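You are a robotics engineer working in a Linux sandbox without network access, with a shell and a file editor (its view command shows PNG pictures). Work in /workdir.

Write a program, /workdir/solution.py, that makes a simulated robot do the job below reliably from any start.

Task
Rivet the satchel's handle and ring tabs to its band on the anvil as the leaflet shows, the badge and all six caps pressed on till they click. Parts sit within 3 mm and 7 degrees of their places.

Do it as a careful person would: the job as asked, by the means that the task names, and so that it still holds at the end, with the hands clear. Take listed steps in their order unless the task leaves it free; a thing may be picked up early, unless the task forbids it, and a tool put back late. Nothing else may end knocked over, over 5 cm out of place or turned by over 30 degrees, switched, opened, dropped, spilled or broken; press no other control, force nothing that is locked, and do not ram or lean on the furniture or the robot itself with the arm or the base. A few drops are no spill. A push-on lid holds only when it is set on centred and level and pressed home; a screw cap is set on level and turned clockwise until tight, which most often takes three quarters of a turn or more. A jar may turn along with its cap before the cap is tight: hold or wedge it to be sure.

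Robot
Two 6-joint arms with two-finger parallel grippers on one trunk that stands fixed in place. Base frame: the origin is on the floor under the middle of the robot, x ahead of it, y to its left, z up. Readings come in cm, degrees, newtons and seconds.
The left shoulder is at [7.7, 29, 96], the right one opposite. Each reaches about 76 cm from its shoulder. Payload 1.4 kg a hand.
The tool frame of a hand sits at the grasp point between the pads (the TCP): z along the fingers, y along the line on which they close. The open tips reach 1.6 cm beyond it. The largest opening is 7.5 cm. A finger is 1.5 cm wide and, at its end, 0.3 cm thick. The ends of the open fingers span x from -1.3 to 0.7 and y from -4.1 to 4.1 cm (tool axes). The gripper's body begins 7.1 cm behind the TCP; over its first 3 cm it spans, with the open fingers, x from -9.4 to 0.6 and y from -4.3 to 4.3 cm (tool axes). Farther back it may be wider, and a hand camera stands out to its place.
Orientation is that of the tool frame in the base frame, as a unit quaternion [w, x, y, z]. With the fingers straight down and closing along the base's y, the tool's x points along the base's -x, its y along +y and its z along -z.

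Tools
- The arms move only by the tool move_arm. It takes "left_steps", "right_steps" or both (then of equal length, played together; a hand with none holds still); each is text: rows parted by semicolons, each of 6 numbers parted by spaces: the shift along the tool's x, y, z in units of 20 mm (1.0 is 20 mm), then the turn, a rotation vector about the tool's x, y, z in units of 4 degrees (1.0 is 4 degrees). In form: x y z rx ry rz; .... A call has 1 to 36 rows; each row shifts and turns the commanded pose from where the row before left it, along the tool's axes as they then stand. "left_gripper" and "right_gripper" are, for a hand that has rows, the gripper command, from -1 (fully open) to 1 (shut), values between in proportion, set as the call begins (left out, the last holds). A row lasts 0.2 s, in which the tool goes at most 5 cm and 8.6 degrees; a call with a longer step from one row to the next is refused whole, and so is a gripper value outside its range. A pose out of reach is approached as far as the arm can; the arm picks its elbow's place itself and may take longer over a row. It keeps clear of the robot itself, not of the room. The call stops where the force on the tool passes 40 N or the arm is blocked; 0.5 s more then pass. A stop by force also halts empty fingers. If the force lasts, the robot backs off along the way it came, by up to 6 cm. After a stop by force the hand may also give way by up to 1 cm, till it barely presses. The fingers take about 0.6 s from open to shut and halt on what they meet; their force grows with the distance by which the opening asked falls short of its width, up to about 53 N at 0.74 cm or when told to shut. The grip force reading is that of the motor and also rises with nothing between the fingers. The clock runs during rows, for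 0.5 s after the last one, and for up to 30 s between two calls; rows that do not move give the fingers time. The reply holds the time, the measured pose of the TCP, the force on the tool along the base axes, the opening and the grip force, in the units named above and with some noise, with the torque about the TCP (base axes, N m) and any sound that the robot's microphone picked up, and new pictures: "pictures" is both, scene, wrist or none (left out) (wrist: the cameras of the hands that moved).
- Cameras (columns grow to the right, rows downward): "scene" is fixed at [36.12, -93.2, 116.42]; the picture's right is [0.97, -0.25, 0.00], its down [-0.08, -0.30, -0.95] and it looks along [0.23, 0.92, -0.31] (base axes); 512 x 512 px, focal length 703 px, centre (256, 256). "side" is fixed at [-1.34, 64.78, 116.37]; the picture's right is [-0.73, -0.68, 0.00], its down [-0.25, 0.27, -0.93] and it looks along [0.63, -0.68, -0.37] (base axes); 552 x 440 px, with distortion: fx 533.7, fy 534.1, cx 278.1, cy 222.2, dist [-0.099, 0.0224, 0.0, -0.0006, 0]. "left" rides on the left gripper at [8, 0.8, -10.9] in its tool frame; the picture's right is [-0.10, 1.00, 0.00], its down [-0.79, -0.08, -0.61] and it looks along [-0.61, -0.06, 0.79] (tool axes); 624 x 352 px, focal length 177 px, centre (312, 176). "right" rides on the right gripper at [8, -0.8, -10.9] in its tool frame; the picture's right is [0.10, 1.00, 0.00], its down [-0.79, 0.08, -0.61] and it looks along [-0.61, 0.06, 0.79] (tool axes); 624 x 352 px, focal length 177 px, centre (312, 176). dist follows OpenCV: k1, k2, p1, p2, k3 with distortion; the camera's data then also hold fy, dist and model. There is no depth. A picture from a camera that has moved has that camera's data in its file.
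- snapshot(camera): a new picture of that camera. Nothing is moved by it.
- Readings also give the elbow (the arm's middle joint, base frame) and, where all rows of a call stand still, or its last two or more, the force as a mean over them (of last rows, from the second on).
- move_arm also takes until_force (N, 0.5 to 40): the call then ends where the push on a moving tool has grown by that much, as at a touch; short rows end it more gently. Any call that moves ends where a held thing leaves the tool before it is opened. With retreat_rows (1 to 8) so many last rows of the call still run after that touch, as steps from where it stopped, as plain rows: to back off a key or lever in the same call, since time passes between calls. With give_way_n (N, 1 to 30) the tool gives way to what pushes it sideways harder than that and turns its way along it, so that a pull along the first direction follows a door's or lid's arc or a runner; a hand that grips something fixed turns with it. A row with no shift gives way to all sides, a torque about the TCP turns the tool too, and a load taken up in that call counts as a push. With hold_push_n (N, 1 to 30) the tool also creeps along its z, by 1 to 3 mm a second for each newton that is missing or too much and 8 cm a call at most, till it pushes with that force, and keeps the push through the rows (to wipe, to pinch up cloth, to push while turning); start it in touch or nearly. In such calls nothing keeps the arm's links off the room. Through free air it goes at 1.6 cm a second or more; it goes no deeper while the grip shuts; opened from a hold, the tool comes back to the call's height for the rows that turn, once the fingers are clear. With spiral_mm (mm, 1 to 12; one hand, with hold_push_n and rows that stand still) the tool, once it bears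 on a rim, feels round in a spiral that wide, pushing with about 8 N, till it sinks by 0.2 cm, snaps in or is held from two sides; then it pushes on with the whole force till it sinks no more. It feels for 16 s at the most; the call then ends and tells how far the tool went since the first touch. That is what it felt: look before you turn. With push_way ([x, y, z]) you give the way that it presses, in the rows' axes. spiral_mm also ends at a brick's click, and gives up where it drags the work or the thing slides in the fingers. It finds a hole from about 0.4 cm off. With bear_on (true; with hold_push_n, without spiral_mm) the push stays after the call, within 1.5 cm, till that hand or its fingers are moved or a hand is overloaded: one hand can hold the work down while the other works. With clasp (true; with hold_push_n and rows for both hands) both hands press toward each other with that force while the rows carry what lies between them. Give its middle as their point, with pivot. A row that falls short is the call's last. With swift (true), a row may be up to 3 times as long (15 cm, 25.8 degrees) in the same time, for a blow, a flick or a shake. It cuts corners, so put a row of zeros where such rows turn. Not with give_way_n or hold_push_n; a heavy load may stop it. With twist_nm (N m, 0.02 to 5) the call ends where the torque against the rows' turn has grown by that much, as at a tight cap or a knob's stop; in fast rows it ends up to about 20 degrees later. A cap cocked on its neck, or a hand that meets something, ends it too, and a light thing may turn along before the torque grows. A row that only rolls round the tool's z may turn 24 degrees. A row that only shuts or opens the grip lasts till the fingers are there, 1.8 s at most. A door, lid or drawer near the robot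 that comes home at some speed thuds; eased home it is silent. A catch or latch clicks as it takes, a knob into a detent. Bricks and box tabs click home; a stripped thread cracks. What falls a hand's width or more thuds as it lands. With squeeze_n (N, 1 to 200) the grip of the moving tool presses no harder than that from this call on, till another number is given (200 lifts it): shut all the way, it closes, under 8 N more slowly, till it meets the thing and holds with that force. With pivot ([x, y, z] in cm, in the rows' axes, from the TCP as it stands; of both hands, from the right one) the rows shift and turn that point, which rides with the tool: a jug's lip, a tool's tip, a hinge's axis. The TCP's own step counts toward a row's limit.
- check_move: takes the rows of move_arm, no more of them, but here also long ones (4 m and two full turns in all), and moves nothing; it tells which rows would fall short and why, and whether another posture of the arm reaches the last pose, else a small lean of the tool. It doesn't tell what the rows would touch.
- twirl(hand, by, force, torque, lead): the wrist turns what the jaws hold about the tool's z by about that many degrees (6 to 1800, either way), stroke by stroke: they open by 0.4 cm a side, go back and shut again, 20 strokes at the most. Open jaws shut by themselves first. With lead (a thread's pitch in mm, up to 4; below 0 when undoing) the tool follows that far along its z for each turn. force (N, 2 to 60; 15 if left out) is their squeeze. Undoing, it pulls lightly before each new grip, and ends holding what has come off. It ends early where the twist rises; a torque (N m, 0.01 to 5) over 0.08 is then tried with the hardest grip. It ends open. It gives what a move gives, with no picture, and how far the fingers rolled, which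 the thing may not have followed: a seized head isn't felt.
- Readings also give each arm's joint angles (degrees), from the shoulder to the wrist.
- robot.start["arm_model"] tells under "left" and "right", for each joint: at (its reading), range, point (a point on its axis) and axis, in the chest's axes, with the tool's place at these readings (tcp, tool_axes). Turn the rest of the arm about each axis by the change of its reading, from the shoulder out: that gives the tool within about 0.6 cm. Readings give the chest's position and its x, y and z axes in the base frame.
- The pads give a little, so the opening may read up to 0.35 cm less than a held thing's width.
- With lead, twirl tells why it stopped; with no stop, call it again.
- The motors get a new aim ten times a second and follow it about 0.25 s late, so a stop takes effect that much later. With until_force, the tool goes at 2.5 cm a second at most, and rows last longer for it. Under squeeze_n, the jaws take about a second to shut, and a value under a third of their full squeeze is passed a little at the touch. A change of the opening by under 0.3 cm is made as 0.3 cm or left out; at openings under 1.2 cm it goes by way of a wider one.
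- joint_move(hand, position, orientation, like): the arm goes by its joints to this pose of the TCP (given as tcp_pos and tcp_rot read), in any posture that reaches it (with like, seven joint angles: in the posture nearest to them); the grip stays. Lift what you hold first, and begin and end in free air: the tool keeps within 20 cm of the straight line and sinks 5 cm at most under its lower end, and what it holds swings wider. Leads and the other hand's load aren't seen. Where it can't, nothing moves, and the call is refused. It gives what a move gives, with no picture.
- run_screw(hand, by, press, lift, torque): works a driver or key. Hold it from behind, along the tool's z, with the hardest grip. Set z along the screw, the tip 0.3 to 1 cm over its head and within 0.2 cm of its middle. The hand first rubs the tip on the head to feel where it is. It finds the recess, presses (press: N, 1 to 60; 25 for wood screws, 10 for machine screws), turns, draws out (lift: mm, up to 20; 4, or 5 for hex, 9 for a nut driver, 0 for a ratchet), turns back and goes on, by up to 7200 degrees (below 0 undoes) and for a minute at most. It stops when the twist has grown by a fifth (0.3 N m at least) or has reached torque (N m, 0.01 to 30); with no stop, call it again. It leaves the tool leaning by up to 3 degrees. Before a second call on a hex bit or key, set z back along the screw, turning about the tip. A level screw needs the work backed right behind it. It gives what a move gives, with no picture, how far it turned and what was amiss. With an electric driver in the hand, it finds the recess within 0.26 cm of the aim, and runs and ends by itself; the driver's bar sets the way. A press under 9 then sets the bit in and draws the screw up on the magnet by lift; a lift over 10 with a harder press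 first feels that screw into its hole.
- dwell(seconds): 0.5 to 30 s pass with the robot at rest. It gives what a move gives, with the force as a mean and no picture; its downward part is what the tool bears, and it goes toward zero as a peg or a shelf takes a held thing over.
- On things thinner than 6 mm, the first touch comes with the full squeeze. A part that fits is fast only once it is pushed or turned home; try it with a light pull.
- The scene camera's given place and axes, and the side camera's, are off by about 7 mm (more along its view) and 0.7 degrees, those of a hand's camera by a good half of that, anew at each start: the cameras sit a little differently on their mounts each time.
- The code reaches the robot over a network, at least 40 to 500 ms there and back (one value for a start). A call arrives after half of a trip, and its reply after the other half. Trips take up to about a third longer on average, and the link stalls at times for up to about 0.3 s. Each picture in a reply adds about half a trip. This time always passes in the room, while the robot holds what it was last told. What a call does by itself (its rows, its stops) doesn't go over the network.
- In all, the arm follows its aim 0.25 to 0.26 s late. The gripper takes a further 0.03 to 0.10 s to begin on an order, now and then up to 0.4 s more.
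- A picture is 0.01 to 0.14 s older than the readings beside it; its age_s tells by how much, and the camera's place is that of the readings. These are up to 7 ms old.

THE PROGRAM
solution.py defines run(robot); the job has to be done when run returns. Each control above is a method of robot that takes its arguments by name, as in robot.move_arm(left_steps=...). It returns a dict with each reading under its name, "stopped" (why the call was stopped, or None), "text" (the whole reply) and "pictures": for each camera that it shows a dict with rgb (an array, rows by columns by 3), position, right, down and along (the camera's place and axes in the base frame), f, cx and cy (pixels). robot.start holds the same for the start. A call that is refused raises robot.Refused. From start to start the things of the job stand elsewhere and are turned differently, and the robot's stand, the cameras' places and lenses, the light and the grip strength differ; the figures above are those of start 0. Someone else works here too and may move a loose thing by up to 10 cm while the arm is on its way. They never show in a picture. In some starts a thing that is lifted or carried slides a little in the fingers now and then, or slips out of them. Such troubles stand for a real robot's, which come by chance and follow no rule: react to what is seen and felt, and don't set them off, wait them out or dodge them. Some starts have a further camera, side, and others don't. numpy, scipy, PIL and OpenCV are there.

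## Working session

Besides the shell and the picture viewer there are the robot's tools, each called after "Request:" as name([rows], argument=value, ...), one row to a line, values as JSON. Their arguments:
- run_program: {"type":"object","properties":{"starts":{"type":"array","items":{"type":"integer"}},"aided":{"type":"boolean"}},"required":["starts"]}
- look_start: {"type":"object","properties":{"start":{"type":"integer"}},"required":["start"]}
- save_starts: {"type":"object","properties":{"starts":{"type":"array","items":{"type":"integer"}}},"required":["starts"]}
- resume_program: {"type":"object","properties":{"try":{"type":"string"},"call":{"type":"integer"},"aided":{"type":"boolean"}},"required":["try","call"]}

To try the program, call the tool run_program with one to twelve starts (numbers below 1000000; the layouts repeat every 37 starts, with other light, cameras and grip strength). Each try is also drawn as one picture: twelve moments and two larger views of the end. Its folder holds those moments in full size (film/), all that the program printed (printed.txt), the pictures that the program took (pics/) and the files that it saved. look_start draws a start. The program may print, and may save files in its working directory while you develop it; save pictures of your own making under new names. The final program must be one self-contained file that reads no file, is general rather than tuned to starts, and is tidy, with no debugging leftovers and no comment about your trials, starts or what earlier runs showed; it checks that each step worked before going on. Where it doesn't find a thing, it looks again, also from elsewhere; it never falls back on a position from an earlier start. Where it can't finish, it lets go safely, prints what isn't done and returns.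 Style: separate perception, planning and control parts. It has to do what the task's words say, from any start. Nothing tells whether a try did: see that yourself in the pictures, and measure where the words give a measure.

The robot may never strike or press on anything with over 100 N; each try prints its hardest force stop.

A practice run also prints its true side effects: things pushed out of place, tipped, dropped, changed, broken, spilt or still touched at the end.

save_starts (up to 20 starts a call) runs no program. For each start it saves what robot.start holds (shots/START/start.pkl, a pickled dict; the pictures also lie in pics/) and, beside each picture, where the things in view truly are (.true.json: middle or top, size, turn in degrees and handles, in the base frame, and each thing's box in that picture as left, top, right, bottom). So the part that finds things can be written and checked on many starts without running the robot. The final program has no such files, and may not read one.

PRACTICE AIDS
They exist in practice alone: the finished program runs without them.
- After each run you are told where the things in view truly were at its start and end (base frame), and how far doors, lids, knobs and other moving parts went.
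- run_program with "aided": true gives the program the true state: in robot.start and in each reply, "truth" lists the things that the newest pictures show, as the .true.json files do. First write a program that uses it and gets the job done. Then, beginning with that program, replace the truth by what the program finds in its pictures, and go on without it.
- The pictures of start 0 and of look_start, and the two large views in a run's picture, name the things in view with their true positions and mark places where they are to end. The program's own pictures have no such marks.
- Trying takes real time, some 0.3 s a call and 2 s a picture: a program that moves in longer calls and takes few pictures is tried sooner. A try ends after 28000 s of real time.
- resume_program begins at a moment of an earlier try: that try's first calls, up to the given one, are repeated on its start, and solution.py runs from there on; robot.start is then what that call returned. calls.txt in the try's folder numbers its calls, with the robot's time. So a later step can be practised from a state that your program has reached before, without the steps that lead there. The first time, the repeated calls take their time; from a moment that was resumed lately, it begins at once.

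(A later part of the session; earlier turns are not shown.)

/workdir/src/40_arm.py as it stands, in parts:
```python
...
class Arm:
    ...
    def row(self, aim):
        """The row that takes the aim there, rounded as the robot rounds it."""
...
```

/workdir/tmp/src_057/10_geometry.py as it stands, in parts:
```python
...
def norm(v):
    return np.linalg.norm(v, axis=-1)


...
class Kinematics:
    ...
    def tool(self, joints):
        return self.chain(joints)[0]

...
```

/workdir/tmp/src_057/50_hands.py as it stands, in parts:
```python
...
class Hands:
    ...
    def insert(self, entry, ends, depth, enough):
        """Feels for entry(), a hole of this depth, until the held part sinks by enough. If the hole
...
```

```bash
cd /workdir && python3 - <<'E'
import sys; sys.path.insert(0,'/workdir/dev'); from sub import sub
sub('10','''        """How far the camera, the gripper and the fingers are from the ledge at the trunk's front."""
        balls = np.array([(8.8, -0.8 * self.sign, -12.2, 1), (-4.2, 0, -8.3, 1), (-1, 0, -1.4, 1)])
        beyond = balls @ tool[..., [0, 2], :].swapaxes(-1, -2) - self.base[[0, 2]] - self.LEDGE
        return np.min(norm(np.maximum(beyond, 0)) + np.minimum(beyond.max(-1), 0) - [2, 8.3, 3.6], -1)
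''','''        """How far the camera, the gripper and the fingers are from the ledge at the trunk's front and from the arm's base."""
        balls = np.array([(8.8, -0.8 * self.sign, -12.2, 1), (-4.2, 0, -8.3, 1), (-1, 0, -1.4, 1)])
        places = balls @ tool[..., :3, :].swapaxes(-1, -2) - self.base
        beyond = places[..., [0, 2]] - self.LEDGE
        to_ledge = norm(np.maximum(beyond, 0)) + np.minimum(beyond.max(-1), 0) - [2, 8.3, 3.6]
        return np.minimum(to_ledge.min(-1), norm(places[..., 0, :2]) - 7.2)
''')
sub('40','''            rows += [self.row(aims[k]) for k in np.unique(np.linspace(0, len(aims) - 1, 14).round().astype(int))]''',
'''            samples = np.linspace(0, len(aims) - 1, 36 // len(targets)).round().astype(int)
            rows += [self.row(aims[k]) for k in np.unique(samples)]''')
E
grep -n "" runs/057_start143/dev.txt | sed -n '/PLAN strip/,$p' | cut -c1-220 | head -150
```

```text
171:PLAN strip at 0.0 cm from  strip [42.2 39.  76. ]->[51.8  9.2 76.6] left cost 1.9 tilt 5->5 az -0->90 at [ 2.2  0.  -0.4]
172: seen [-0.01  0.03  0.01 -0.    0.    0.28] [0.98] None
173:  belies 277 0.98
174: at grasp err [-0.09 -0.02 -0.07  0.13  0.21 -0.02] [-0.55 -0.06  0.34]
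175: shut w 2.76 of 2.78 []
176:  in hand [ 0.01 -0.05 -0.01  0.03  0.02  0.15] w 2.76 None
177:  belies 227 0.92
178:  in hand [0.91] [ 0.02  0.    0.2  -0.03 -3.83  0.  ] w 2.76 None
179:  in hand [0.9] [ 0.02 -0.    0.01  0.02 -0.23 -0.12] w 2.76 None
180:  in hand [0.92] [ 0.02 -0.    0.01  0.02 -0.25 -0.12] w 2.76 None
181:   dab [ 0.25 -0.09  0.  ] seen [ 0.31 -0.1   0.1  -0.51 -0.8   0.01] h 78.07 [ 1.8 -0.9  2.9]
182:    ends [ 0.28 -0.1   0.16  0.29 -0.1  -0.04]
183:    tried [ 0.28 -0.1   0.16]
184:  in hand [0.93] [ 0.02 -0.    0.02  0.01 -0.2  -0.1 ] w 2.76 None
185:   dab [-0.14  0.13 -0.5 ] seen [-0.12  0.17 -0.52  0.17  0.14 -0.14] h 77.50 [-0.9  0.3 -0.2]
186:    ends [-0.16  0.15 -0.55 -0.08  0.15 -0.48]
187:  DABS strip left [-0.16  0.15 -0.55] 2
188: RESULT strip at 0.0 cm from  q 0.84 [ 0.02  0.02  0.01  0.1   1.85 -0.03] None call 472
189:  gleam 0.50  gleam 0.49  gleam 0.52  gleam -0.02  gleam 0.50  gleam 0.42  gleam 0.49  gleam 0.46  gleam 0.48  gleam 0.55  gleam 0.52  gleam 0.51 POSTS [True, False, True, True, True, True]
190:  gleam 0.50  gleam 0.49  gleam 0.52  gleam -0.02RELAY strip [51.7  9.3 76.6]->[42.2 39.  76. ] left cost 3.4 tilt 10->10 az 90->0 at [ 1.1  0.  -0.4] tilt 0 -> 0
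191: seen [-0.   -0.02  0.04  0.    0.    0.1 ] [0.82, 0.76, 0.85, 0.82] None
192:  belies 274 0.98
193: at grasp err [-0.01  0.04  0.02  0.05  0.08  0.3 ] [-1.    0.15  0.48]
194: shut w 2.76 of 2.78 []
195:  in hand [-0.01  0.07 -0.01  0.02  0.   -0.18] w 2.76 None
196:  belies 211 0.95
197:  in hand [0.9] [-0.12 -0.    0.01  0.01  0.5  -0.01] w 2.76 None
198:  in hand [0.94] [-0.02 -0.    0.01  0.01  0.09  0.03] w 2.76 None
199:TROUBLE the strip does not go over the posts call 490
200: RESULT post at 12.1 cm from  q 0.88 [-0.03  0.15 -0.04  1.75 -0.91 -0.  ] None call 498
201: RESULT post at 9.6 cm from t q 0.75 [ 0.05  0.08 -0.04 -1.76  0.65  0.  ] None call 498
202: RESULT post at 7.5 cm from t q 0.84 [-0.02  0.1  -0.02 -0.61 -0.81 -0.  ] None call 498
203:STEP DONE the post at 12.1 cm from the anvil's middle call 498 real 1371
204: RESULT post at -12.1 cm from q 0.86 [-0.02 -0.08  0.01 -1.9  -0.28  0.  ] None call 506
205: RESULT post at -9.6 cm from  q 0.18 [ -0.    -0.67   1.03 -15.51   0.24  -0.04] None call 506
206: RESULT post at -7.5 cm from  q 0.88 [-0.01 -0.02 -0.03 -2.06  0.51  0.  ] None call 506
207:TROUBLE a post is not where it should be call 506
208:rivets []
209:rivets ['cap [ 56.9 -25.7  74.6] t90 0.57']
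210:EXAMINED cap [ 56.9 -25.7  74.6] t90 0.57 -> cap [ 57.  -26.2  74. ] t0 0.00 3 None call 529
211:rivets []
212:rivets ['post [41.2 -1.4 74.5] t106 0.90']
213:EXAMINED post [41.2 -1.4 74.5] t106 0.90 -> post [41.2 -1.4 74.6] t105 0.93 3 None call 543
214:ANVIL [51.75  9.18 74.  ] 90.3 call 543 cpu 204 mem ['204256', '183040']
215:STOCK band(42.2,32.2,76.0) handle(58.6,9.7,74.0) badge(45.4,7.1,75.4) ring tab(33.9,21.8,74.0) ring tab(67.4,9.2,74.0) cap(56.3,-20.7,75.2) cap(39.3,9.0,74.1) cap(35.4,4.4,74.0) cap(39.3,-3.5,74.0) cap(35.7,11.5,74.1
216:RELAY post [41.2 -1.4 74.6]->[41.7 15.1 74.6] right cost 7.8 tilt 39->39 az -11->60 at [-0.1  0.   0.4] tilt 106 -> 106
217: seen [ 0.06  0.02 -0.04  0.   -0.   -0.04] [0.83, 0.71, 0.67, 0.83] None
218:  belies 18 0.83
219: at grasp err [ 0.05  0.04  0.12  0.1  -0.13 -0.2 ] [-1.76  0.03  4.54]
220: shut w 0.94 of 1.12 []
221:  in hand [ 0.   -0.06  0.01 -0.01  0.16  0.  ] w 0.94 None
222:  belies 10 1.00
223:  in hand [0.6, 0.6] [0. 0. 0. 0. 0. 0.] w 0.94 None
224:  in hand [1.0, 0.6] [0. 0. 0. 0. 0. 0.] w 0.94 None
225:EXAMINED post [41.8 15.2 74.6] t105 9.00 -> post [41.9 14.8 74.6] t105 0.89 3 None call 579
226:RELAY post [41.9 14.8 74.6]->[41.7 15.1 74.6] right cost 7.8 tilt 39->39 az 51->60 at [-0.1 -0.   0.4] tilt 106 -> 106
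227: seen [  0.53   0.44  -0.03   0.    -0.   -17.72] [0.61, 1.0, 1.0, 1.0] None
228:  belies 16 0.94
229: at grasp err [-0.05  0.14  0.2   0.27  0.11 -0.01] [-2.23 -1.7   4.18]
230: shut w 0.32 of 1.12 []
231:  in hand [ 0.05  0.03  0.01 -0.02  0.09  0.  ] w 0.32 None
232:TROUBLE a post is not where it should be call 596
233:rivets ['post [42.1 14.5 74.6] t105 0.91']
234:EXAMINED post [42.1 14.5 74.6] t105 0.91 -> post [42.1 14.5 74.5] t105 0.94 3 None call 611
235:ANVIL [51.75  9.18 74.  ] 90.3 call 611 cpu 219 mem ['204256', '183044']
236:STOCK band(42.2,32.2,76.0) handle(58.6,9.7,74.0) badge(45.4,7.1,75.4) ring tab(33.9,21.8,74.0) ring tab(67.4,9.2,74.0) cap(56.3,-20.7,75.2) cap(39.3,9.0,74.1) cap(35.4,4.4,74.0) cap(39.3,-3.5,74.0) cap(35.7,11.5,74.1
237:RELAY post [42.1 14.5 74.5]->[41.7 23.1 74.3] left cost 4.7 tilt 27->45 az 68->60 at [0.1 0.  0.1] tilt 106 -> 34
238: seen [ 0.02  0.09 -0.   -0.    0.   -0.58] [1.0] None
239:  belies 22 1.00
240: at grasp err [ 0.01  0.07  0.04 -0.2  -0.03  0.33] [-0.23  0.14  0.31]
241: shut w 0.98 of 1.12 []
242:  in hand [ 0.03  0.02  0.01 -0.07  0.36 -0.  ] w 0.98 None
243:  belies 21 0.95
244:  in hand [0.76, 0.9] [0. 0. 0. 0. 0. 0.] w 0.98 None
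245:  in hand [0.76, 0.81] [0. 0. 0. 0. 0. 0.] w 0.98 None
246:EXAMINED post [41.8 23.1 74.3] t34 9.00 -> post [41.6 23.1 74. ] t0 0.98 3 None call 640
247: RESULT post at 12.1 cm from  q 0.83 [-0.06  0.06 -0.03 -2.34  0.58 -0.  ] None call 647
248: RESULT post at 9.6 cm from t q 0.86 [ 0.06  0.09 -0.04 -0.77  0.35 -0.  ] None call 647
249: RESULT post at 7.5 cm from t q 0.84 [-0.02  0.1  -0.03 -0.39 -0.38  0.  ] None call 647
250:STEP DONE the post at 12.1 cm from the anvil's middle call 647 real 1705
251:PLAN post at -9.6 cm from  post [41.6 23.1 74. ]->[51.8 -0.4 76.4] left cost 0.7 tilt 30->30 az 75->-30 at [0.1 0.3 1.1]
252: seen [ 0.04 -0.02 -0.01  0.   -0.   -0.  ] [1.0] None
253:  belies 25 1.00
254: at grasp err [ 0.02 -0.04  0.01  0.1   0.   -0.18] [-0.47  0.39  0.34]
255: shut w 0.32 of 0.36 []
256:  in hand [-0.    0.04  0.   -0.    0.09  0.  ] w 0.32 None
257:  belies 13 0.92
258:  in hand [1.0, 1.0] [0. 0. 0. 0. 0. 0.] w 0.32 None
259:  in hand [1.0, 1.0] [0. 0. 0. 0. 0. 0.] w 0.32 None
260:   dab [-0.14 -0.07 -0.09] seen [-0.15 -0.06 -0.09  0.08  0.24  0.12] h 76.55 [-1.5  0.9  3.1]
261:   levelled [-0.08  0.05  0.05] None
262:   dab [ 0.08 -0.27 -0.  ] seen [ 0.09 -0.29 -0.   -0.37 -0.25 -0.22] h 76.64 [-0.9  0.2  2.7]
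263:    tried [ 0.09 -0.29 -0.  ]
264:   dab [-0.1  -0.08 -0.18] seen [-0.1  -0.08 -0.18  0.    0.18  0.27] h 76.46 [-0.4  0.1  2.5]
265:  DABS post left [-0.1  -0.08 -0.18] 2
266: RESULT post at -12.1 cm from q 0.85 [-0.02 -0.08  0.01 -2.49  0.45  0.  ] None call 677
267: RESULT post at -9.6 cm from  q 0.91 [ 0.   -0.04 -0.02 -2.46  0.66  0.  ] None call 677
268: RESULT post at -7.5 cm from  q 0.83 [-0.   -0.   -0.02 -1.79  0.2   0.  ] None call 677
269:STEP DONE the post at -12.1 cm from the anvil's middle call 677 real 1774
270:PLAN strip at 0.0 cm from  strip [42.1 39.  76. ]->[51.8  9.2 76.6] left cost 2.0 tilt 5->5 az 0->90 at [ 3.2  0.  -0.4]
271: seen [-0.07  0.04  0.01 -0.    0.   -0.06] [0.98] None
272:  belies 261 0.98
273: at grasp err [-0.02  0.05  0.03 -0.12  0.05  0.03] [-0.38 -0.08  0.15]
274: shut w 2.76 of 2.78 []
275:  in hand [ 0.02 -0.01 -0.    0.01  0.01  0.18] w 2.76 None
276:  belies 221 0.94
277:  in hand [0.85] [-0.    0.   -0.02 -0.03  0.24  0.02] w 2.76 None
278:  in hand [0.96] [-0.01  0.   -0.03 -0.    0.29  0.  ] w 2.76 None
279:  in hand [0.94] [ 0.01  0.   -0.02  0.03 -0.34 -0.01] w 2.76 None
280:   dab [-0.13 -0.01 -0.63] seen [-0.13 -0.02 -0.65  0.89  0.02  0.03] h 77.34 [ 0.6 -0.3 -0.4]
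281:    ends [-0.13  0.01 -0.83 -0.04  0.01 -0.46]
282:  DABS strip left [-0.13  0.01 -0.83] 1
283: RESULT strip at 0.0 cm from  q 0.88 [ 0.05  0.04  0.02 -0.12  1.96  0.09] None call 705
284:  gleam 0.47  gleam 0.45  gleam 0.51  gleam 0.52  gleam 0.51  gleam 0.47  gleam 0.51  gleam 0.49  gleam 0.45  gleam 0.48  gleam 0.61  gleam 0.48  gleam 0.53  gleam 0.50  gleam 0.56 POSTS [True, True, True, True, True
285:  gleam 0.47  gleam 0.45  gleam 0.51  gleam 0.52  gleam 0.51  gleam 0.47  gleam 0.51  gleam 0.49  gleam 0.45  gleam 0.48  gleam 0.61  gleam 0.48  gleam 0.53  gleam 0.50  gleam 0.56STEP DONE the strip at 0.0 cm from t
286:PLAN band at 0.0 cm from t band [42.2 32.2 76. ]->[51.8  9.2 76.8] left cost 0.4 tilt 10->10 az -0->90 at [ 1.1  0.  -0.4]
287: seen [-0.04  0.05  0.02 -0.    0.    0.2 ] [0.9, 0.9, 0.9, 0.9] None
288:  belies 320 0.91
289: at grasp err [ 0.02  0.1   0.    0.24 -0.11  0.19] [-0.45 -0.1   0.18]
290: shut w 3.95 of 4.06 []
291:  in hand [ 0.06  0.07  0.    0.08  0.03 -0.09] w 3.95 None
292:  belies 245 0.91
293:TRAVEL ['stopped in row 5 (left hand): the held thing left the tool; the commanded pose is now the measured one']
294:TROUBLE the left arm was stopped on its way call 715
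295:LOST band 0.0 [44.   31.11 85.4 ] [] None
296:TROUBLE a band is not where it should be call 716
297:  cand band 2.0 [(array([42., 32.]), 1.68), (array([44., 32.]), 1.29), (array([40., 32.]), 1.28)]
298:ANVIL [51.75  9.18 74.  ] 90.3 call 723 cpu 248 mem ['204256', '183044']
299:STOCK handle(58.6,9.7,74.0) badge(45.4,7.1,75.4) ring tab(33.9,21.8,74.0) ring tab(67.4,9.2,74.0) cap(56.3,-20.7,75.2) cap(39.3,9.0,74.1) cap(35.4,4.4,74.0) cap(39.3,-3.5,74.0) cap(35.7,11.5,74.1) cap(35.6,7.1,74.0) 
300: RESULT strip at 0.0 cm from  q 0.90 [ 0.04  0.03  0.01 -0.03  2.46  0.08] None call 731
301:  gleam 0.47  gleam 0.49  gleam 0.51  gleam 0.52  gleam 0.42  gleam 0.50  gleam 0.49  gleam 0.46  gleam 0.49  gleam 0.54  gleam 0.50  gleam 0.52  gleam 0.51  gleam 0.59 POSTS [True, True, True, True, True, True]
302:  gleam 0.47  gleam 0.49  gleam 0.51  gleam 0.52  gleam 0.42  gleam 0.50  gleam 0.49  gleam 0.46  gleam 0.49  gleam 0.54  gleam 0.50  gleam 0.52  gleam 0.51  gleam 0.59STEP DONE the strip at 0.0 cm from the anvil's m
303:PLAN band at 0.0 cm from t band [42.1 32.2 76. ]->[51.8  9.2 76.8] left cost 0.4 tilt 10->10 az 0->90 at [ 1.1  0.  -0.4]
304: seen [ 0.01  0.12  0.05 -0.   -0.    0.25] [0.91] None
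305:  belies 325 0.90
306: at grasp err [-0.02  0.07 -0.09  0.12  0.23  0.03] [-1.61  0.27  0.56]
307: shut w 3.95 of 4.06 []
308:  in hand [ 0.    0.12 -0.    0.06  0.04 -0.12] w 3.95 None
309:  belies 246 0.89
310:  in hand [0.93] [-0.    0.01  0.03 -0.   -0.15 -0.1 ] w 3.95 None
311:  in hand [0.96] [-0.   -0.   -0.    0.07  0.22 -0.02] w 3.95 None
312:  in hand [0.93] [-0.01  0.   -0.05  0.07  0.87 -0.03] w 3.95 None
313:   dab [ 0.18 -0.11 -0.08] seen [ 0.23 -0.14  0.06 -1.18 -0.55  0.34] h 78.01 [0.5 0.  1.6]
314:    ends [ 0.28 -0.11  0.26  0.14 -0.12 -0.22]
315:    tried [ 0.28 -0.11  0.26]
316:  in hand [0.93] [ 0.03  0.   -0.01 -0.03 -0.25  0.07] w 3.95 None
317:   dab [-0.16  0.19 -0.57] seen [-0.13  0.18 -0.54  0.49 -0.18 -0.06] h 77.42 [ 0.   0.  -0.5]
318:    ends [-0.16  0.16 -0.66 -0.13  0.16 -0.45]
319:  DABS band left [-0.16  0.16 -0.66] 2
320: RESULT band at 0.0 cm from t q 0.87 [-0.06 -0.01 -0.01 -0.21 -1.38  0.16] None call 760
```

```bash
cd /workdir && grep -n "" runs/057_start143/dev.txt | sed -n '/PLAN cap/,$p' | grep -v "belies\|in hand\|seen \[.*None$\|at grasp" | cut -c1-200 | head -130
```

```text
422:PLAN cap at 12.1 cm from t cap [39.3 -3.5 74. ]->[51.7 21.3 77.6] left cost 1.0 tilt 5->5 az 60->-105 at [0.1 0.2 0.2]
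426: shut w 1.15 of 1.14 []
431:   dab [-0.09 -0.02 -0.58] seen [-0.09 -0.04 -0.58 -0.35  0.05 -0.46] h 77.41 [ 0.2 -0.5  1.9]
432:  DABS cap left [-0.09 -0.04 -0.58] 1
433:    HEARD heard: snap call 914
434:   press 20 [ 0.06 -0.03 -0.12] [ 0.09 -0.61  2.12] most 36.0 13 ['heard: snap']
435:  SNAPHELD cap True 20 tilt 5 r 46 w 1.08 [ 0.06 -0.03 -0.12 -0.16  0.03 -0.02]
437:STEP DONE the cap at 12.1 cm from the anvil's middle call 918 real 2729
438:PLAN cap at -12.1 cm from  cap [39.3  9.  74.1]->[51.8 -2.9 77.6] right cost 8.3 tilt 45->45 az 0->-15 at [0.4 0.  0.6]
442: shut w 1.08 of 1.14 []
447:   dab [ 0.23  0.15 -0.12] seen [ 0.24  0.15 -0.12  0.11 -0.47  0.11] h 78.03 [-1.  -1.   3.3]
448:    tried [ 0.24  0.15 -0.12]
449:   dab [ 0.14  0.11 -0.12] seen [ 0.16  0.12 -0.12  0.33 -0.76  0.09] h 78.03 [0.4 0.7 3. ]
450:    tried [ 0.16  0.12 -0.12]
451:   dab [ 0.12  0.09 -0.12] seen [ 0.14  0.1  -0.11  0.33 -0.76  0.1 ] h 78.03 [-0.   0.4  2.2]
452:    tried [ 0.14  0.1  -0.11]
453:   dab [-0.27 -0.12 -0.6 ] seen [-0.28 -0.12 -0.6  -0.15  0.08  0.34] h 77.55 [-1.3 -1.1  1.4]
454:  DABS cap right [-0.28 -0.12 -0.6 ] 4
455:   press 20 [-0.03  0.01  0.01] [0.32 0.38 2.11] most 31.4 13 []
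456:   press 25 [-0.08 -0.04 -0.02] [-0.52 -0.41  1.46] most 31.4 16 []
457:   press 29 [-0.08 -0.03 -0.01] [-0.36  0.14  1.47] most 31.4 16 []
458:   press 31 [-0.1  -0.08 -0.03] [-0.92 -0.92  1.88] most 31.4 24 []
459:  SNAPHELD cap False 31 tilt 46 r 52 w 1.08 [-0.1  -0.08 -0.03  0.07 -0.42 -0.28]
460:TROUBLE the cap does not snap on call 945
463:EXAMINED cap [35.8 -3.1 74. ] t0 9.00 -> cap [35.9 -3.7 74. ] t0 0.99 3 None call 963
464:PLAN cap at -12.1 cm from  cap [35.9 -3.7 74. ]->[51.8 -2.9 77.6] left cost 7.3 tilt 40->40 az -120->-60 at [-0.2 -0.3  0.6]
468: shut w 1.12 of 1.14 []
473:   dab [ 0.29 -0.14 -0.05] seen [ 0.3  -0.15 -0.04 -0.54 -0.63  0.08] h 78.01 [0.2 0.1 2.6]
474:    tried [ 0.3  -0.15 -0.04]
475:   dab [-0.08  0.06 -0.39] seen [-0.08  0.05 -0.39 -0.28 -0.07  0.05] h 77.66 [-1.3  1.   2.7]
476:  DABS cap left [-0.08  0.05 -0.39] 2
477:    HEARD heard: snap call 980
478:   press 20 [-0.08  0.02 -0.13] [-0.14  0.05  1.59] most 29.5 14 ['heard: snap']
479:  SNAPHELD cap True 20 tilt 40 r 56 w 1.08 [-0.08  0.02 -0.13 -0.48 -0.01 -0.  ]
481:STEP DONE the cap at -12.1 cm from the anvil's middle call 984 real 3282
482:PLAN cap at -9.6 cm from t cap [35.4  4.4 74. ]->[51.8 -0.4 77.6] left cost 2.5 tilt 30->30 az 45->-60 at [0.2 0.2 0.5]
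486: shut w 1.12 of 1.14 []
491:   dab [ 0.24 -0.18 -0.13] seen [ 0.26 -0.2  -0.12 -0.44 -0.61 -0.07] h 77.89 [ 0.9 -0.4  3.5]
492:    tried [ 0.26 -0.2  -0.12]
493:   dab [ 0.04  0.02 -0.46] seen [ 0.04  0.02 -0.45 -0.09 -0.12  0.18] h 77.56 [-0.   0.1  2. ]
494:  DABS cap left [ 0.04  0.02 -0.45] 2
495:    HEARD heard: snap call 1000
496:   press 20 [-0.12 -0.04 -0.11] [-0.68  0.75  2.6 ] most 30.5 13 ['heard: snap']
497:  SNAPHELD cap True 20 tilt 30 r 55 w 1.08 [-0.12 -0.04 -0.11 -0.28  0.17 -0.07]
499:STEP DONE the cap at -9.6 cm from the anvil's middle call 1004 real 3375
500:PLAN cap at -7.5 cm from t cap [35.7 11.5 74.1]->[51.8  1.7 77.6] left cost 0.9 tilt 30->30 az -105->-60 at [-0.1 -0.3  0.5]
504: shut w 1.15 of 1.14 []
509:   dab [ 0.29 -0.25 -0.08] seen [ 0.31 -0.28 -0.07 -0.71 -0.9  -0.14] h 77.94 [ 0.3 -0.   2.7]
510:    tried [ 0.31 -0.28 -0.07]
511:   dab [ 0.13 -0.13 -0.12] seen [ 0.16 -0.15 -0.11 -0.57 -0.83  0.05] h 77.90 [-1.2  0.5  3.5]
512:    tried [ 0.16 -0.15 -0.11]
513:   dab [ 0.09 -0.15 -0.12] seen [ 0.11 -0.17 -0.11 -0.69 -0.92 -0.25] h 77.90 [-0.5  0.1  2.6]
514:    tried [ 0.11 -0.17 -0.11]
515:   dab [ 0.06 -0.09 -0.12] seen [ 0.09 -0.11 -0.12 -0.62 -0.97 -0.11] h 77.89 [-0.5  0.3  3. ]
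516:    tried [ 0.09 -0.11 -0.12]
517:   dab [-0.1   0.08 -0.31] seen [-0.09  0.08 -0.3  -0.12 -0.56 -0.04] h 77.70 [0.5 0.1 2.7]
518:    tried [-0.09  0.08 -0.3 ]
519:   dab [-0.09  0.08 -0.3 ] seen [-0.08  0.08 -0.29 -0.12 -0.56 -0.02] h 77.71 [0.7 0.3 3. ]
520:    tried [-0.08  0.08 -0.29]
521:   dab [-0.09  0.01 -0.31] seen [-0.08  0.01 -0.3  -0.17 -0.36 -0.09] h 77.70 [ 0.7 -0.1  2.8]
522:    tried [-0.06  0.01 -0.3 ]
523:   dab [-0.14  0.04 -0.33] seen [-0.13  0.03 -0.33 -0.1  -0.31 -0.14] h 77.67 [-0.6  0.7  2.3]
524:  DABS cap left [-0.09  0.03 -0.33] 8
525:   press 20 [-0.05 -0.1  -0.04] [0.12 0.25 3.18] most 31.8 13 []
526:   press 25 [-0.05 -0.06 -0.04] [0.05 0.36 2.25] most 31.8 16 []
527:   press 29 [-0.08 -0.04 -0.04] [-0.59  0.62  1.53] most 31.8 16 []
528:    HEARD heard: snap call 1029
529:   press 31 [-0.1  -0.08 -0.19] [-0.26  0.24  0.66] most 31.8 24 ['heard: snap']
530:  SNAPHELD cap True 32 tilt 30 r 53 w 1.08 [-0.1  -0.08 -0.19 -0.61 -0.31 -0.06]
532:STEP DONE the cap at -7.5 cm from the anvil's middle call 1033 real 3696
533:PLAN cap at 7.5 cm from th cap [35.6  7.1 74. ]->[51.7 16.7 77.6] left cost 1.6 tilt 15->15 az 0->45 at [0.3 0.  0.3]
537: shut w 1.15 of 1.14 []
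542:   dab [ 0.04 -0.03 -0.51] seen [ 0.04 -0.03 -0.51 -0.1  -0.03  0.11] h 77.46 [ 1.1 -0.4  2.7]
543:  DABS cap left [ 0.04 -0.03 -0.51] 1
544:    HEARD heard: snap call 1048
545:   press 20 [-0.03 -0.02 -0.13] [-0.82  0.24  1.84] most 34.6 13 ['heard: snap']
546:  SNAPHELD cap True 20 tilt 15 r 48 w 1.12 [-0.03 -0.02 -0.13 -0.15  0.06 -0.04]
548:STEP DONE the cap at 7.5 cm from the anvil's middle call 1052 real 3783
549:RELAY cap [ 56.3 -20.7  75.2]->[35.8  7.1 74. ] right cost 1.1 tilt 20->20 az -30->120 at [ 0.3 -0.2  0.4] tilt 0 -> 0
553: shut w 1.15 of 1.14 []
558:EXAMINED cap [35.8  7.  74. ] t0 9.00 -> cap [35.8  7.3 74.2] t0 0.99 3 None call 1085
559:PLAN cap at 9.6 cm from th cap [35.8  7.3 74.2]->[51.7 18.8 77.6] left cost 0.5 tilt 15->15 az -90->-75 at [-0.  -0.3  0.3]
563: shut w 1.12 of 1.14 []
568:   dab [ 0.02  0.   -0.37] seen [ 0.02  0.   -0.37  0.06 -0.15  0.09] h 77.61 [ 0.2 -0.2  3. ]
569:  DABS cap left [ 0.02  0.   -0.37] 1
570:    HEARD heard: snap call 1101
571:   press 20 [-0.07 -0.03 -0.09] [-1.21  0.47  1.5 ] most 35.9 13 ['heard: snap']
572:  SNAPHELD cap True 20 tilt 15 r 47 w 1.08 [-0.07 -0.03 -0.09 -0.06  0.46 -0.19]
574:STEP DONE the cap at 9.6 cm from the anvil's middle call 1105 real 3919
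575: SWIVEL ring tab at 12.1 cm f q 0.80 [ 0.02 -0.03  0.   -0.33  0.18 -1.61] None call 1113
576: SWIVEL ring tab at -12.1 cm  q 0.74 [-0.01  0.09  0.    0.1   0.41  2.41] None call 1121
```

```bash
cd /workdir && grep -n "" runs/057_start144/dev.txt | sed -n '/PLAN post/,$p' | grep -v "belies\|in hand\|at grasp\|gleam" | cut -c1-200 | head -230
```

```text
60:PLAN post at 12.1 cm from  post [25.9 -1.  74. ]->[41.7 11.2 76.4] left cost 0.0 tilt 5->5 az -60->30 at [ 0.2 -0.3  0.8]
61: seen [-0.08 -0.03 -0.01 -0.    0.   -0.  ] [1.0] None
64: shut w 0.32 of 0.36 []
69:   dab [ 0.1   0.12 -0.18] seen [ 0.1   0.12 -0.18  0.22  0.03  0.11] h 76.39 [-0.8 -0.   3.3]
70:   levelled [-0.09 -0.04  0.14] None
71:   dab [ 0.2  -0.01  0.01] seen [ 0.22 -0.01  0.    0.11 -0.48  0.09] h 76.57 [-0.1 -0.2  4.6]
72:    tried [ 0.22 -0.01  0.  ]
73:   dab [-0.    0.07 -0.18] seen [ 0.01  0.08 -0.19  0.19 -0.34  0.14] h 76.38 [0.4 0.2 4.1]
74:  DABS post left [ 0.01  0.08 -0.19] 2
75:PLAN post at 9.6 cm from t post [27.5 -8.4 74. ]->[41.7  8.7 76.4] left cost 0.0 tilt 5->5 az -45->45 at [ 0.2 -0.2  0.8]
76: seen [-0.03 -0.04 -0.02 -0.   -0.   -0.  ] [1.0] None
79: shut w 0.32 of 0.36 []
84:   dab [ 0.03  0.26 -0.24] seen [ 0.02  0.27 -0.24  0.33  0.11  0.66] h 76.34 [ 1.6 -1.   3.4]
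85:   levelled [-0.11 -0.09  0.19] None
86:   dab [ 0.04  0.05 -0.25] seen [ 0.03  0.05 -0.25  0.23  0.08  0.41] h 76.33 [-0.   0.6  3.6]
87:  DABS post left [ 0.03  0.05 -0.25] 1
88:PLAN post at 7.5 cm from t post [ 52.4 -25.2  74. ]->[41.7  6.6 76.4] right cost 0.3 tilt 20->20 az -75->45 at [ 0.1 -0.3  1. ]
89: seen [ 0.01 -0.07 -0.02 -0.    0.    0.  ] [1.0] None
92: shut w 0.32 of 0.36 []
97:   dab [0.04 0.1  0.07] seen [ 0.04  0.1   0.07 -0.05 -0.01  0.21] h 76.83 [-1.1 -1.2  3.4]
98:   levelled [ 0.04  0.04 -0.05] None
99:   dab [-0.05  0.06  0.01] seen [-0.05  0.06  0.01  0.08 -0.07  0.32] h 76.78 [0.4 0.4 4.6]
100:    tried [-0.05  0.06  0.01]
101:   dab [-0.13  0.11  0.02] seen [-0.13  0.11  0.02  0.13  0.05  0.5 ] h 76.78 [-0.3 -0.   4.6]
102:    tried [-0.11  0.09  0.02]
103:   dab [-0.04  0.19 -0.21] seen [-0.03  0.2  -0.21  0.18 -0.05  0.6 ] h 76.56 [0.5 0.7 3.5]
104:  DABS post right [-0.01  0.18 -0.21] 3
105: RESULT post at 12.1 cm from  q 0.84 [-0.11  0.19  0.09 -2.36 -2.32  0.  ] None call 301
106: RESULT post at 9.6 cm from t q 0.81 [-0.08  0.21  0.06  0.79 -2.    0.  ] None call 301
107: RESULT post at 7.5 cm from t q 0.71 [-0.09  0.19  0.06  0.09 -1.5   0.  ] None call 301
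108:STEP DONE the post at 12.1 cm from the anvil's middle call 301 real 795
109:PLAN post at -12.1 cm from post [ 48.  -22.7  74. ]->[ 41.7 -13.   76.4] right cost 0.0 tilt 5->5 az 0->90 at [0.3 0.  0.8]
110: seen [0. 0. 0. 0. 0. 0.] [0.0, 0.0, 0.0, 0.0] None
112:TROUBLE a post is not where it should be call 304
113:rivets ['post [ 55.4 -28.4  74. ] t0 0.94', 'post [41.4 11.9 77. ] t105 0.65']
114:ANVIL [41.72 -0.9  74.  ] 90.1 call 311 cpu 109 mem ['190572', '173828']
115:STOCK band(37.8,23.5,76.0) strip(38.6,30.2,76.0) handle(61.9,4.5,74.0) badge(35.2,-12.7,75.4) ring tab(28.2,7.9,74.0) ring tab(36.0,9.5,74.0) post(21.5,7.3,74.0) post(56.5,-19.7,74.0) cap(25.2,-21
116: RESULT post at 12.1 cm from  q 0.55 [ 0.05  0.25  0.15 -1.52  1.08  0.  ] None call 318
117: RESULT post at 9.6 cm from t q 0.47 [-0.03  0.19  0.1   0.94 -4.32  0.03] None call 318
118: RESULT post at 7.5 cm from t q 0.48 [-0.06  0.15  0.02 -0.75 -3.34  0.01] None call 318
119:PLAN post at 12.1 cm from  post [41.7 11.4 76.6]->[41.7 11.2 76.4] left cost 0.0 tilt 7->5 az -120->-120 at [-0.3  0.2  0.8]
120: seen [ 0.01 -0.04 -0.02 -0.    0.    0.  ] [1.0] None
123: shut w 0.32 of 0.36 []
128:   dab [-0.07 -0.06  0.  ] seen [-0.07 -0.06  0.   -0.03  0.14 -0.13] h 76.61 [-0.2  0.   4.2]
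129:   levelled [-0. -0. -0.] None
130:   dab [ 0.01  0.01 -0.2 ] seen [ 0.02  0.01 -0.19  0.03 -0.22 -0.07] h 76.42 [ 1.  -0.5  4.2]
131:  DABS post left [ 0.02  0.01 -0.19] 1
132: RESULT post at 12.1 cm from  q 0.89 [-0.03  0.09 -0.04  1.98 -0.87 -0.  ] None call 344
133: RESULT post at 9.6 cm from t q 0.91 [ 0.01  0.04 -0.04  1.48 -2.75  0.  ] None call 344
134: RESULT post at 7.5 cm from t q 0.91 [-0.01  0.04 -0.02 -0.32 -3.2   0.  ] None call 344
135:STEP DONE the post at 12.1 cm from the anvil's middle call 344 real 880
136:PLAN post at -12.1 cm from post [ 55.4 -28.4  74. ]->[ 41.7 -13.   76.4] right cost 0.1 tilt 0->0 az -105->-15 at [-0.1 -0.3  0.8]
137: seen [-0.14 -0.05 -0.01 -0.    0.    0.  ] [0.94] None
140: shut w 0.32 of 0.36 []
145:   dab [ 0.07  0.03 -0.02] seen [ 0.07  0.03 -0.02  0.03 -0.09 -0.17] h 76.59 [-0.4 -0.4  3.1]
146:   levelled [-0.01  0.    0.02] None
147:   dab [-0.03  0.03 -0.2 ] seen [-0.02  0.03 -0.2   0.13 -0.33 -0.21] h 76.40 [0.6 0.  4.1]
148:  DABS post right [-0.02  0.03 -0.2 ] 1
149:PLAN post at -9.6 cm from  post [ 56.5 -19.7  74. ]->[ 41.7 -10.5  76.4] right cost 0.3 tilt 20->20 az 0->90 at [0.3 0.  1. ]
150: seen [ 0.04  0.1  -0.02 -0.    0.    0.  ] [1.0] None
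153: shut w 0.32 of 0.36 []
158:   dab [ 0.    0.07 -0.09] seen [ 0.    0.07 -0.09  0.01  0.06  0.09] h 76.61 [0.7 0.1 4.6]
159:   levelled [ 0.   -0.07  0.06] None
160:   dab [ 0.03  0.13 -0.02] seen [ 0.02  0.14 -0.02  0.18  0.06  0.16] h 76.67 [-0.2 -0.6  5. ]
161:    tried [ 0.02  0.14 -0.02]
162:   dab [-0.    0.14 -0.03] seen [-0.    0.16 -0.02  0.34 -0.07  0.03] h 76.67 [ 0.1 -0.2  4.7]
163:    tried [-0.    0.16 -0.02]
164:   dab [-0.11  0.06 -0.03] seen [-0.12  0.07 -0.03  0.18  0.09  0.12] h 76.66 [-0.8 -0.1  4.2]
165:    tried [-0.12  0.07 -0.03]
166:   dab [-0.04  0.04 -0.22] seen [-0.04  0.05 -0.22  0.27  0.04 -0.03] h 76.47 [-0.6 -0.3  3.4]
167:  DABS post right [-0.04  0.03 -0.22] 4
168:PLAN post at -7.5 cm from  post [21.5  7.3 74. ]->[41.7 -8.4 76.4] right cost 0.7 tilt 20->20 az -30->-45 at [0.  0.  0.9]
169: seen [-0.17  0.15 -0.02  0.   -0.    0.  ] [1.0] None
172: shut w 0.32 of 0.36 []
177:   dab [-0.17 -0.28 -0.56] seen [-0.16 -0.31 -0.56 -0.83 -0.09 -0.27] h 76.04 [-1.5 -0.5  2. ]
178:   levelled [-0.09  0.07  0.48] None
179:   dab [ 0.05  0.24 -0.01] seen [ 0.05  0.24 -0.01 -0.02 -0.03 -0.02] h 76.59 [-1.2 -1.   3.7]
180:    tried [ 0.05  0.24 -0.01]
181:   dab [ 0.03  0.08 -0.09] seen [ 0.04  0.08 -0.09  0.01 -0.28  0.  ] h 76.51 [-0.7 -0.8  2.6]
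182:    tried [ 0.04  0.08 -0.09]
183:   dab [ 0.01  0.03 -0.08] seen [ 0.02  0.04 -0.08  0.23 -0.36 -0.04] h 76.53 [ 0.4 -0.4  2.8]
184:    tried [ 0.02  0.02 -0.08]
185:   dab [ 0.09  0.01 -0.1 ] seen [ 0.09  0.03 -0.1   0.28 -0.11 -0.27] h 76.51 [-1.4 -1.2  3. ]
186:    tried [ 0.07 -0.01 -0.1 ]
187:   dab [ 0.04 -0.08  0.  ] seen [ 0.04 -0.08  0.   -0.01 -0.03 -0.13] h 76.61 [ 1.4 -0.2  3.8]
188:    tried [ 0.   -0.12  0.  ]
189:   dab [ 0.04 -0.13  0.02] seen [ 0.05 -0.13  0.02 -0.01 -0.03 -0.11] h 76.63 [-0.8 -0.1  3.1]
190:    tried [-0.01 -0.13  0.02]
191:   dab [ 0.06 -0.07 -0.1 ] seen [ 0.07 -0.06 -0.1   0.27 -0.25 -0.14] h 76.51 [ 0.9 -0.2  2.9]
192:    tried [ 0.01 -0.06 -0.1 ]
193:   dab [ 0.05 -0.05 -0.09] seen [ 0.05 -0.05 -0.09  0.11 -0.08 -0.1 ] h 76.52 [-1.2 -0.6  3.4]
194:    tried [-0.03 -0.03 -0.09]
196:   dab [0.11 0.05 0.04] seen [ 0.11  0.04  0.03 -0.2  -0.12  0.18] h 76.63 [-1.5 -0.9  4. ]
197:   levelled [ 0.01 -0.   -0.03] None
198:   dab [-0.05  0.14 -0.02] seen [-0.06  0.14 -0.02 -0.13  0.11  0.08] h 76.59 [-1.6 -0.7  3.5]
199:    tried [-0.14  0.18 -0.02]
200:   dab [-0.03  0.16 -0.06] seen [-0.03  0.16 -0.06  0.05  0.05  0.01] h 76.55 [-1.1 -0.4  3.2]
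201:    tried [-0.11  0.2  -0.06]
202:   dab [ 0.06  0.17 -0.03] seen [ 0.07  0.19 -0.03  0.44 -0.2  -0.11] h 76.58 [0.8 0.1 3.3]
203:    tried [-0.01  0.23 -0.03]
204:   dab [ 0.01  0.07 -0.05] seen [ 0.01  0.07 -0.05  0.07  0.04  0.07] h 76.56 [0.3 0.1 3.7]
205:    tried [-0.07  0.11 -0.05]
206:   dab [-0.07  0.03 -0.02] seen [-0.07  0.03 -0.02  0.05  0.05  0.01] h 76.58 [ 0.  -0.3  3.8]
207:    tried [-0.17  0.03 -0.02]
208:   dab [ 0.02 -0.04 -0.04] seen [ 0.02 -0.04 -0.03  0.05  0.05  0.02] h 76.57 [-1.2 -0.4  3.4]
209:    tried [-0.06 -0.02 -0.03]
210:   dab [-0.05 -0.03 -0.11] seen [-0.06 -0.04 -0.11 -0.05  0.09  0.  ] h 76.50 [-1.1 -0.   2.4]
211:    tried [ 0.08  0.   -0.11]
212:   dab [ 0.02  0.02 -0.04] seen [ 0.02  0.02 -0.04  0.14 -0.1   0.09] h 76.56 [-0.5 -0.4  3.5]
213:    tried [-0.12 -0.06 -0.04]
215:   dab [-0.02 -0.09 -0.04] seen [-0.01 -0.11 -0.04 -0.37 -0.16  0.26] h 76.55 [-1.7 -0.8  3.5]
216:   levelled [-0.01  0.01  0.04] None
217:   dab [-0.12  0.22 -0.07] seen [-0.12  0.2  -0.07 -0.36 -0.02  0.19] h 76.52 [ 1.  -0.1  3.2]
218:    tried [ 0.02  0.1  -0.07]
219:   dab [0.05 0.03 0.02] seen [ 0.05  0.04  0.02  0.08 -0.03 -0.11] h 76.62 [-0.9 -0.2  3.7]
220:    tried [ 0.19 -0.06  0.02]
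221:   dab [ 0.16 -0.2   0.04] seen [ 0.17 -0.2   0.03 -0.16 -0.33 -0.28] h 76.63 [ 1.  -0.2  4.4]
222:    tried [ 0.31 -0.1   0.03]
223:   dab [ 0.06 -0.14 -0.  ] seen [ 0.08 -0.14 -0.01 -0.2  -0.44 -0.3 ] h 76.59 [-0.9 -0.8  4.2]
224:    tried [ 0.22 -0.04 -0.01]
225:   dab [-0.06 -0.12 -0.09] seen [-0.06 -0.13 -0.09 -0.36 -0.02 -0.  ] h 76.50 [-0.1 -0.3  2.8]
226:    tried [ 0.08 -0.03 -0.09]
227:   dab [ 0.06 -0.01 -0.  ] seen [ 0.07 -0.02 -0.01 -0.18 -0.07 -0.29] h 76.59 [-0.5 -0.8  4.3]
228:    tried [ 0.21  0.08 -0.01]
229:   dab [ 0.1  -0.02 -0.09] seen [ 0.11 -0.02 -0.09 -0.1  -0.24 -0.14] h 76.50 [ 1. -0.  4.]
230:    tried [ 0.03  0.02 -0.09]
231:   dab [-0.08  0.15 -0.08] seen [-0.08  0.14 -0.08 -0.21  0.04  0.2 ] h 76.52 [ 1.5 -0.1  3.5]
232:    tried [ 0.02 -0.02 -0.08]
234:   dab [ 0.01 -0.12  0.03] seen [ 0.01 -0.12  0.03  0.08 -0.08  0.  ] h 76.63 [-1.4 -1.1  3.6]
235:   levelled [ 0.01 -0.   -0.03] None
236:   dab [-0.15  0.18 -0.04] seen [-0.15  0.19 -0.04  0.17 -0.11  0.09] h 76.56 [ 0.4 -0.4  3.1]
237:    tried [-0.05  0.03 -0.04]
238:   dab [-0.07  0.14 -0.13] seen [-0.07  0.14 -0.13  0.05 -0.06  0.01] h 76.46 [-1.4 -0.3  3.1]
239:  DABS post right [ 0.03 -0.02 -0.13] 26
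240: RESULT post at -12.1 cm from q 0.91 [-0.03 -0.03 -0.01 -2.33 -1.84  0.  ] None call 472
241: RESULT post at -9.6 cm from  q 0.86 [ 0.   -0.04 -0.01 -3.59 -1.43  0.  ] None call 472
242: RESULT post at -7.5 cm from  q 0.91 [ 0.01 -0.03 -0.02  0.13 -1.89 -0.  ] None call 472
243:STEP DONE the post at -12.1 cm from the anvil's middle call 472 real 1143
244:PLAN strip at 0.0 cm from  strip [38.6 30.2 76. ]->[41.7 -0.9 76.6] left cost 1.6 tilt 10->10 az -7->-90 at [-0.7  0.  -0.3]
245: seen [-0.07  0.05  0.03  0.    0.    0.17] [0.94] None
248: shut w 2.76 of 2.78 []
254:   dab [ 0.16 -0.15  0.09] seen [ 0.17 -0.17  0.12  0.11 -0.66  0.06] h 78.08 [0.2 0.6 2.2]
255:    ends [ 0.15 -0.16  0.13  0.19 -0.16  0.09]
256:    tried [ 0.19 -0.16  0.09]
258:   dab [-0.05 -0.12 -0.18] seen [-0.06 -0.15 -0.16 -1.49 -0.52 -0.04] h 77.82 [-0.2  0.3  0.4]
259:    ends [-0.03 -0.11 -0.47 -0.06 -0.1   0.16]
260:    tried [-0.03 -0.11 -0.47]
262:   dab [ 0.04 -0.1  -0.11] seen [ 0.04 -0.12 -0.09 -1.46 -0.45 -0.15] h 77.91 [-0.6  0.6  0.8]
263:    ends [ 0.06 -0.09 -0.39  0.01 -0.09  0.23]
264:    tried [ 0.06 -0.09 -0.39]
266:   dab [-0.12  0.19 -0.72] seen [-0.15  0.17 -0.72  0.02  0.12  0.03] h 77.27 [-0.9  1.1 -0.5]
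267:    ends [-0.15  0.19 -0.72 -0.03  0.19 -0.72]
268:  DABS strip left [-0.15  0.19 -0.72] 4
269: RESULT strip at 0.0 cm from  q 0.71 [-0.    0.15  0.11 -0.15  1.84 -0.12] None call 503
272:PLAN band at 0.0 cm from t band [37.8 23.5 76. ]->[41.7 -0.9 76.8] left cost 0.1 tilt 10->10 az -7->-90 at [-0.7  0.  -0.3]
273: seen [-0.06  0.04  0.01  0.    0.    0.14] [0.83, 0.83, 0.82, 0.84] None
276: shut w 3.95 of 4.06 []
282:   dab [ 0.17 -0.18  0.07] seen [ 0.2  -0.19  0.12  0.17 -0.32 -0.21] h 78.07 [-0.6  0.7  2.2]
283:    ends [ 0.22 -0.18  0.14  0.13 -0.18  0.07]
284:    tried [ 0.22 -0.18  0.14]
286:   dab [-0.05 -0.1   0.1 ] seen [-0.03 -0.12  0.14  0.19 -0.42 -0.15] h 78.08 [-0.1 -0.2  4.1]
287:    ends [-0.   -0.1   0.17 -0.06 -0.1   0.09]
288:    tried [-0.   -0.1   0.17]
290:   dab [-0.04 -0.23  0.14] seen [-0.02 -0.25  0.13  0.23 -0.54 -0.2 ] h 78.09 [-0.9  0.6  3.3]
291:    ends [ 0.02 -0.23  0.18 -0.07 -0.23  0.08]
292:    tried [ 0.02 -0.23  0.18]
294:   dab [-0.12 -0.17  0.14] seen [-0.07 -0.13  0.15  0.11 -0.7  -0.02] h 78.10 [ 1.  -1.2  3.5]
295:    ends [-0.08 -0.14  0.16 -0.09 -0.14  0.12]
296:    tried [-0.08 -0.14  0.16]
298:   dab [-0.11  0.   -0.52] seen [-0.06  0.05 -0.53 -0.13 -0.27 -0.03] h 77.44 [0.6 0.2 0.4]
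299:    ends [-0.04  0.05 -0.55 -0.1   0.05 -0.49]
300:  DABS band left [-0.04  0.05 -0.55] 5
301: RESULT band at 0.0 cm from t q 0.73 [-0.1   0.08 -0.06 -0.22 -0.29 -0.01] None call 533
302:STEP DONE the band at 0.0 cm from the anvil's middle call 533 real 1326
303:PLAN badge at 0.0 cm from  badge [ 35.2 -12.7  75.4]->[41.7 -0.9 77.2] right cost 0.0 tilt 10->10 az 111->90 at [0.4 0.  0.4]
304: seen [-0.03 -0.01 -0.   -0.   -0.    0.46] [1.0] None
307: shut w 1.68 of 1.76 []
313:   dab [-0.02  0.07 -0.08] seen [ 0.04  0.07 -0.04  0.12 -0.11  0.12] h 77.49 [-0.   0.4  2.8]
314:   levelled [ 0.   -0.04  0.04] None
316:   dab [0.15 0.09 0.01] seen [ 0.19  0.1   0.02 -0.38 -0.59 -0.03] h 77.56 [0.8 0.9 3.1]
317:    tried [0.2  0.09 0.  ]
319:   dab [-0.02  0.06  0.01] seen [ 0.    0.07  0.02 -0.06 -0.24 -0.02] h 77.57 [-0.9 -0.5  2.6]
320:    tried [-0.01  0.09  0.02]
322:   dab [-0.05 -0.05 -0.16] seen [-0.06 -0.04 -0.14  0.16 -0.03 -0.21] h 77.39 [-0.6 -0.2  1.8]
323:  DABS badge right [-0.06  0.02 -0.15] 3
324: RESULT badge at 0.0 cm from  q 0.97 [0.03 0.05 0.09 0.14 2.11 0.15] None call 562
325:PUSH badge [41.6 -1.  77.2]->[41.6 -1.  77.2] right cost 0.0 tilt 12->12 az 89->89 at [0.6 0.  0.7] r 46
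326:   on top [ 0.03 -0.    0.1 ] [0.5  0.07 5.98] 0.32
327:   press 20 [ 0.   -0.01  0.05] [-0.93 -0.76  2.18] most 36.1 12 []
328:    HEARD heard: snap call 571
329:   press 25 [ 0.    0.04 -0.07] [0.78 0.52 4.02] most 36.1 13 ['heard: snap']
330:  SNAP badge True 25
332:STEP DONE the badge at 0.0 cm from the anvil's middle call 573 real 1463
333:PLAN ring tab at 12.1 cm f ring tab [36.   9.5 74. ]->[41.7 11.2 77.1] right cost 2.3 tilt 35->35 az 144->0 at [ 1.6 -0.1  1.8]
334: seen [-0.12 -0.02  0.   -0.   -0.    0.93] [0.91] None
337: shut w 0.66 of 0.34 []
339:TROUBLE a ring tab is not where it should be call 583
340:  cand ring tab 0 [(array([36.,  9.]), 1.53), (array([35., 42.]), 0.78), (array([31., 43.]), 0.84)]
341:ANVIL [41.72 -0.9  74.  ] 90.1 call 592 cpu 154 mem ['190572', '173832']
342:STOCK handle(61.9,4.5,74.0) ring tab(28.2,7.9,74.0) cap(25.2,-21.9,74.1) cap(29.4,-12.5,74.0) cap(35.6,0.1,74.0) cap(27.7,1.5,74.0) cap(53.5,-8.7,73.9) cap(25.9,9.3,74.0) ring tab(35.8,9.3,74.0)
343:PLAN ring tab at 12.1 cm f ring tab [28.2  7.9 74. ]->[41.7 11.2 77.1] right cost 3.2 tilt 30->30 az 157->0 at [ 1.6 -0.1  1.8]
344: seen [-0.43  0.19  0.02  0.    0.   -0.78] [0.81, 0.78, 0.82, 0.85] None
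347: shut w 0.66 of 0.34 []
349:TROUBLE a ring tab is not where it should be call 604
350:  cand ring tab 0 [(array([28.,  8.]), 1.16), (array([47., -5.]), 0.79), (array([47., -8.]), 0.6)]
351:ANVIL [41.72 -0.9  74.  ] 90.1 call 613 cpu 158 mem ['190572', '173832']
352:STOCK handle(61.9,4.5,74.0) cap(25.2,-21.9,74.1) cap(29.4,-12.5,74.0) cap(35.6,0.1,74.0) cap(27.7,1.5,74.0) cap(53.5,-8.7,73.9) cap(25.9,9.3,74.0) ring tab(35.8,9.3,74.0) ring tab(27.9,8.1,74.0)
353:PLAN ring tab at 12.1 cm f ring tab [35.8  9.3 74. ]->[41.7 11.2 77.1] left cost 4.0 tilt 10->10 az 54->-90 at [1.2 0.  0.6]
354: seen [-0.02  0.04  0.    0.   -0.    1.7 ] [0.82, 0.82, 0.79, 0.84] None
357: shut w 2.90 of 3.00 []
363:   dab [-0.05  0.04 -0.84] seen [-0.04  0.07 -0.84  0.26 -0.17  0.02] h 77.14 [ 0.8 -0.5  0.1]
364:    ends [-0.1   0.09 -0.84 -0.1   0.09 -0.84]
365:  DABS ring tab left [-0.1   0.09 -0.84] 1
366: RESULT ring tab at 12.1 cm f q 0.76 [-0.04 -0.02 -0.    0.08  0.24  0.29] None call 640
367:STEP DONE the ring tab at 12.1 cm from the anvil's middle call 640 real 1613
368:PLAN ring tab at -12.1 cm  ring tab [27.9  8.1 74. ]->[ 41.7 -13.   77.1] right cost 0.1 tilt 5->5 az -17->0 at [1.6 0.1 1.7]
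369: seen [ 0.24 -0.13  0.    0.    0.   -6.15] [0.92] None
372: shut w 0.32 of 0.34 []
378:   dab [ 0.11  0.08 -0.32] seen [ 0.12  0.05 -0.32  0.33 -0.47  0.1 ] h 77.65 [1.2 0.6 3.5]
379:    ends [ 0.12  0.07 -0.32  0.12  0.07 -0.32]
380:  DABS ring tab right [ 0.12  0.07 -0.32] 1
381: RESULT ring tab at -12.1 cm  q 0.78 [-0.01  0.16  0.01  0.31  0.34  1.18] None call 666
382:STEP DONE the ring tab at -12.1 cm from the anvil's middle call 666 real 1685
383:PLAN handle at 0.0 cm from handle [61.9  4.5 74. ]->[41.7 -0.9 77.1] left cost 5.9 tilt 41->41 az -87->-90 at [-0.5 -0.3  3.8]
384: seen [0.17 0.19 0.01 0.   0.   0.01] [0.91] None
387: shut w 1.57 of 1.72 []
393:   dab [-0.13  0.14 -0.81] seen [-0.11  0.23 -0.83  0.82 -0.2   0.24] h 77.25 [ 0.5 -0.4  0.6]
394:    ends [-0.05  0.27 -0.96 -0.1   0.27 -0.69]
395:  DABS handle left [-0.05  0.27 -0.96] 1
396: RESULT handle at 0.0 cm from q 0.67 [ 0.03  0.04  0.17  0.92 -1.24 -0.12] None call 699
```

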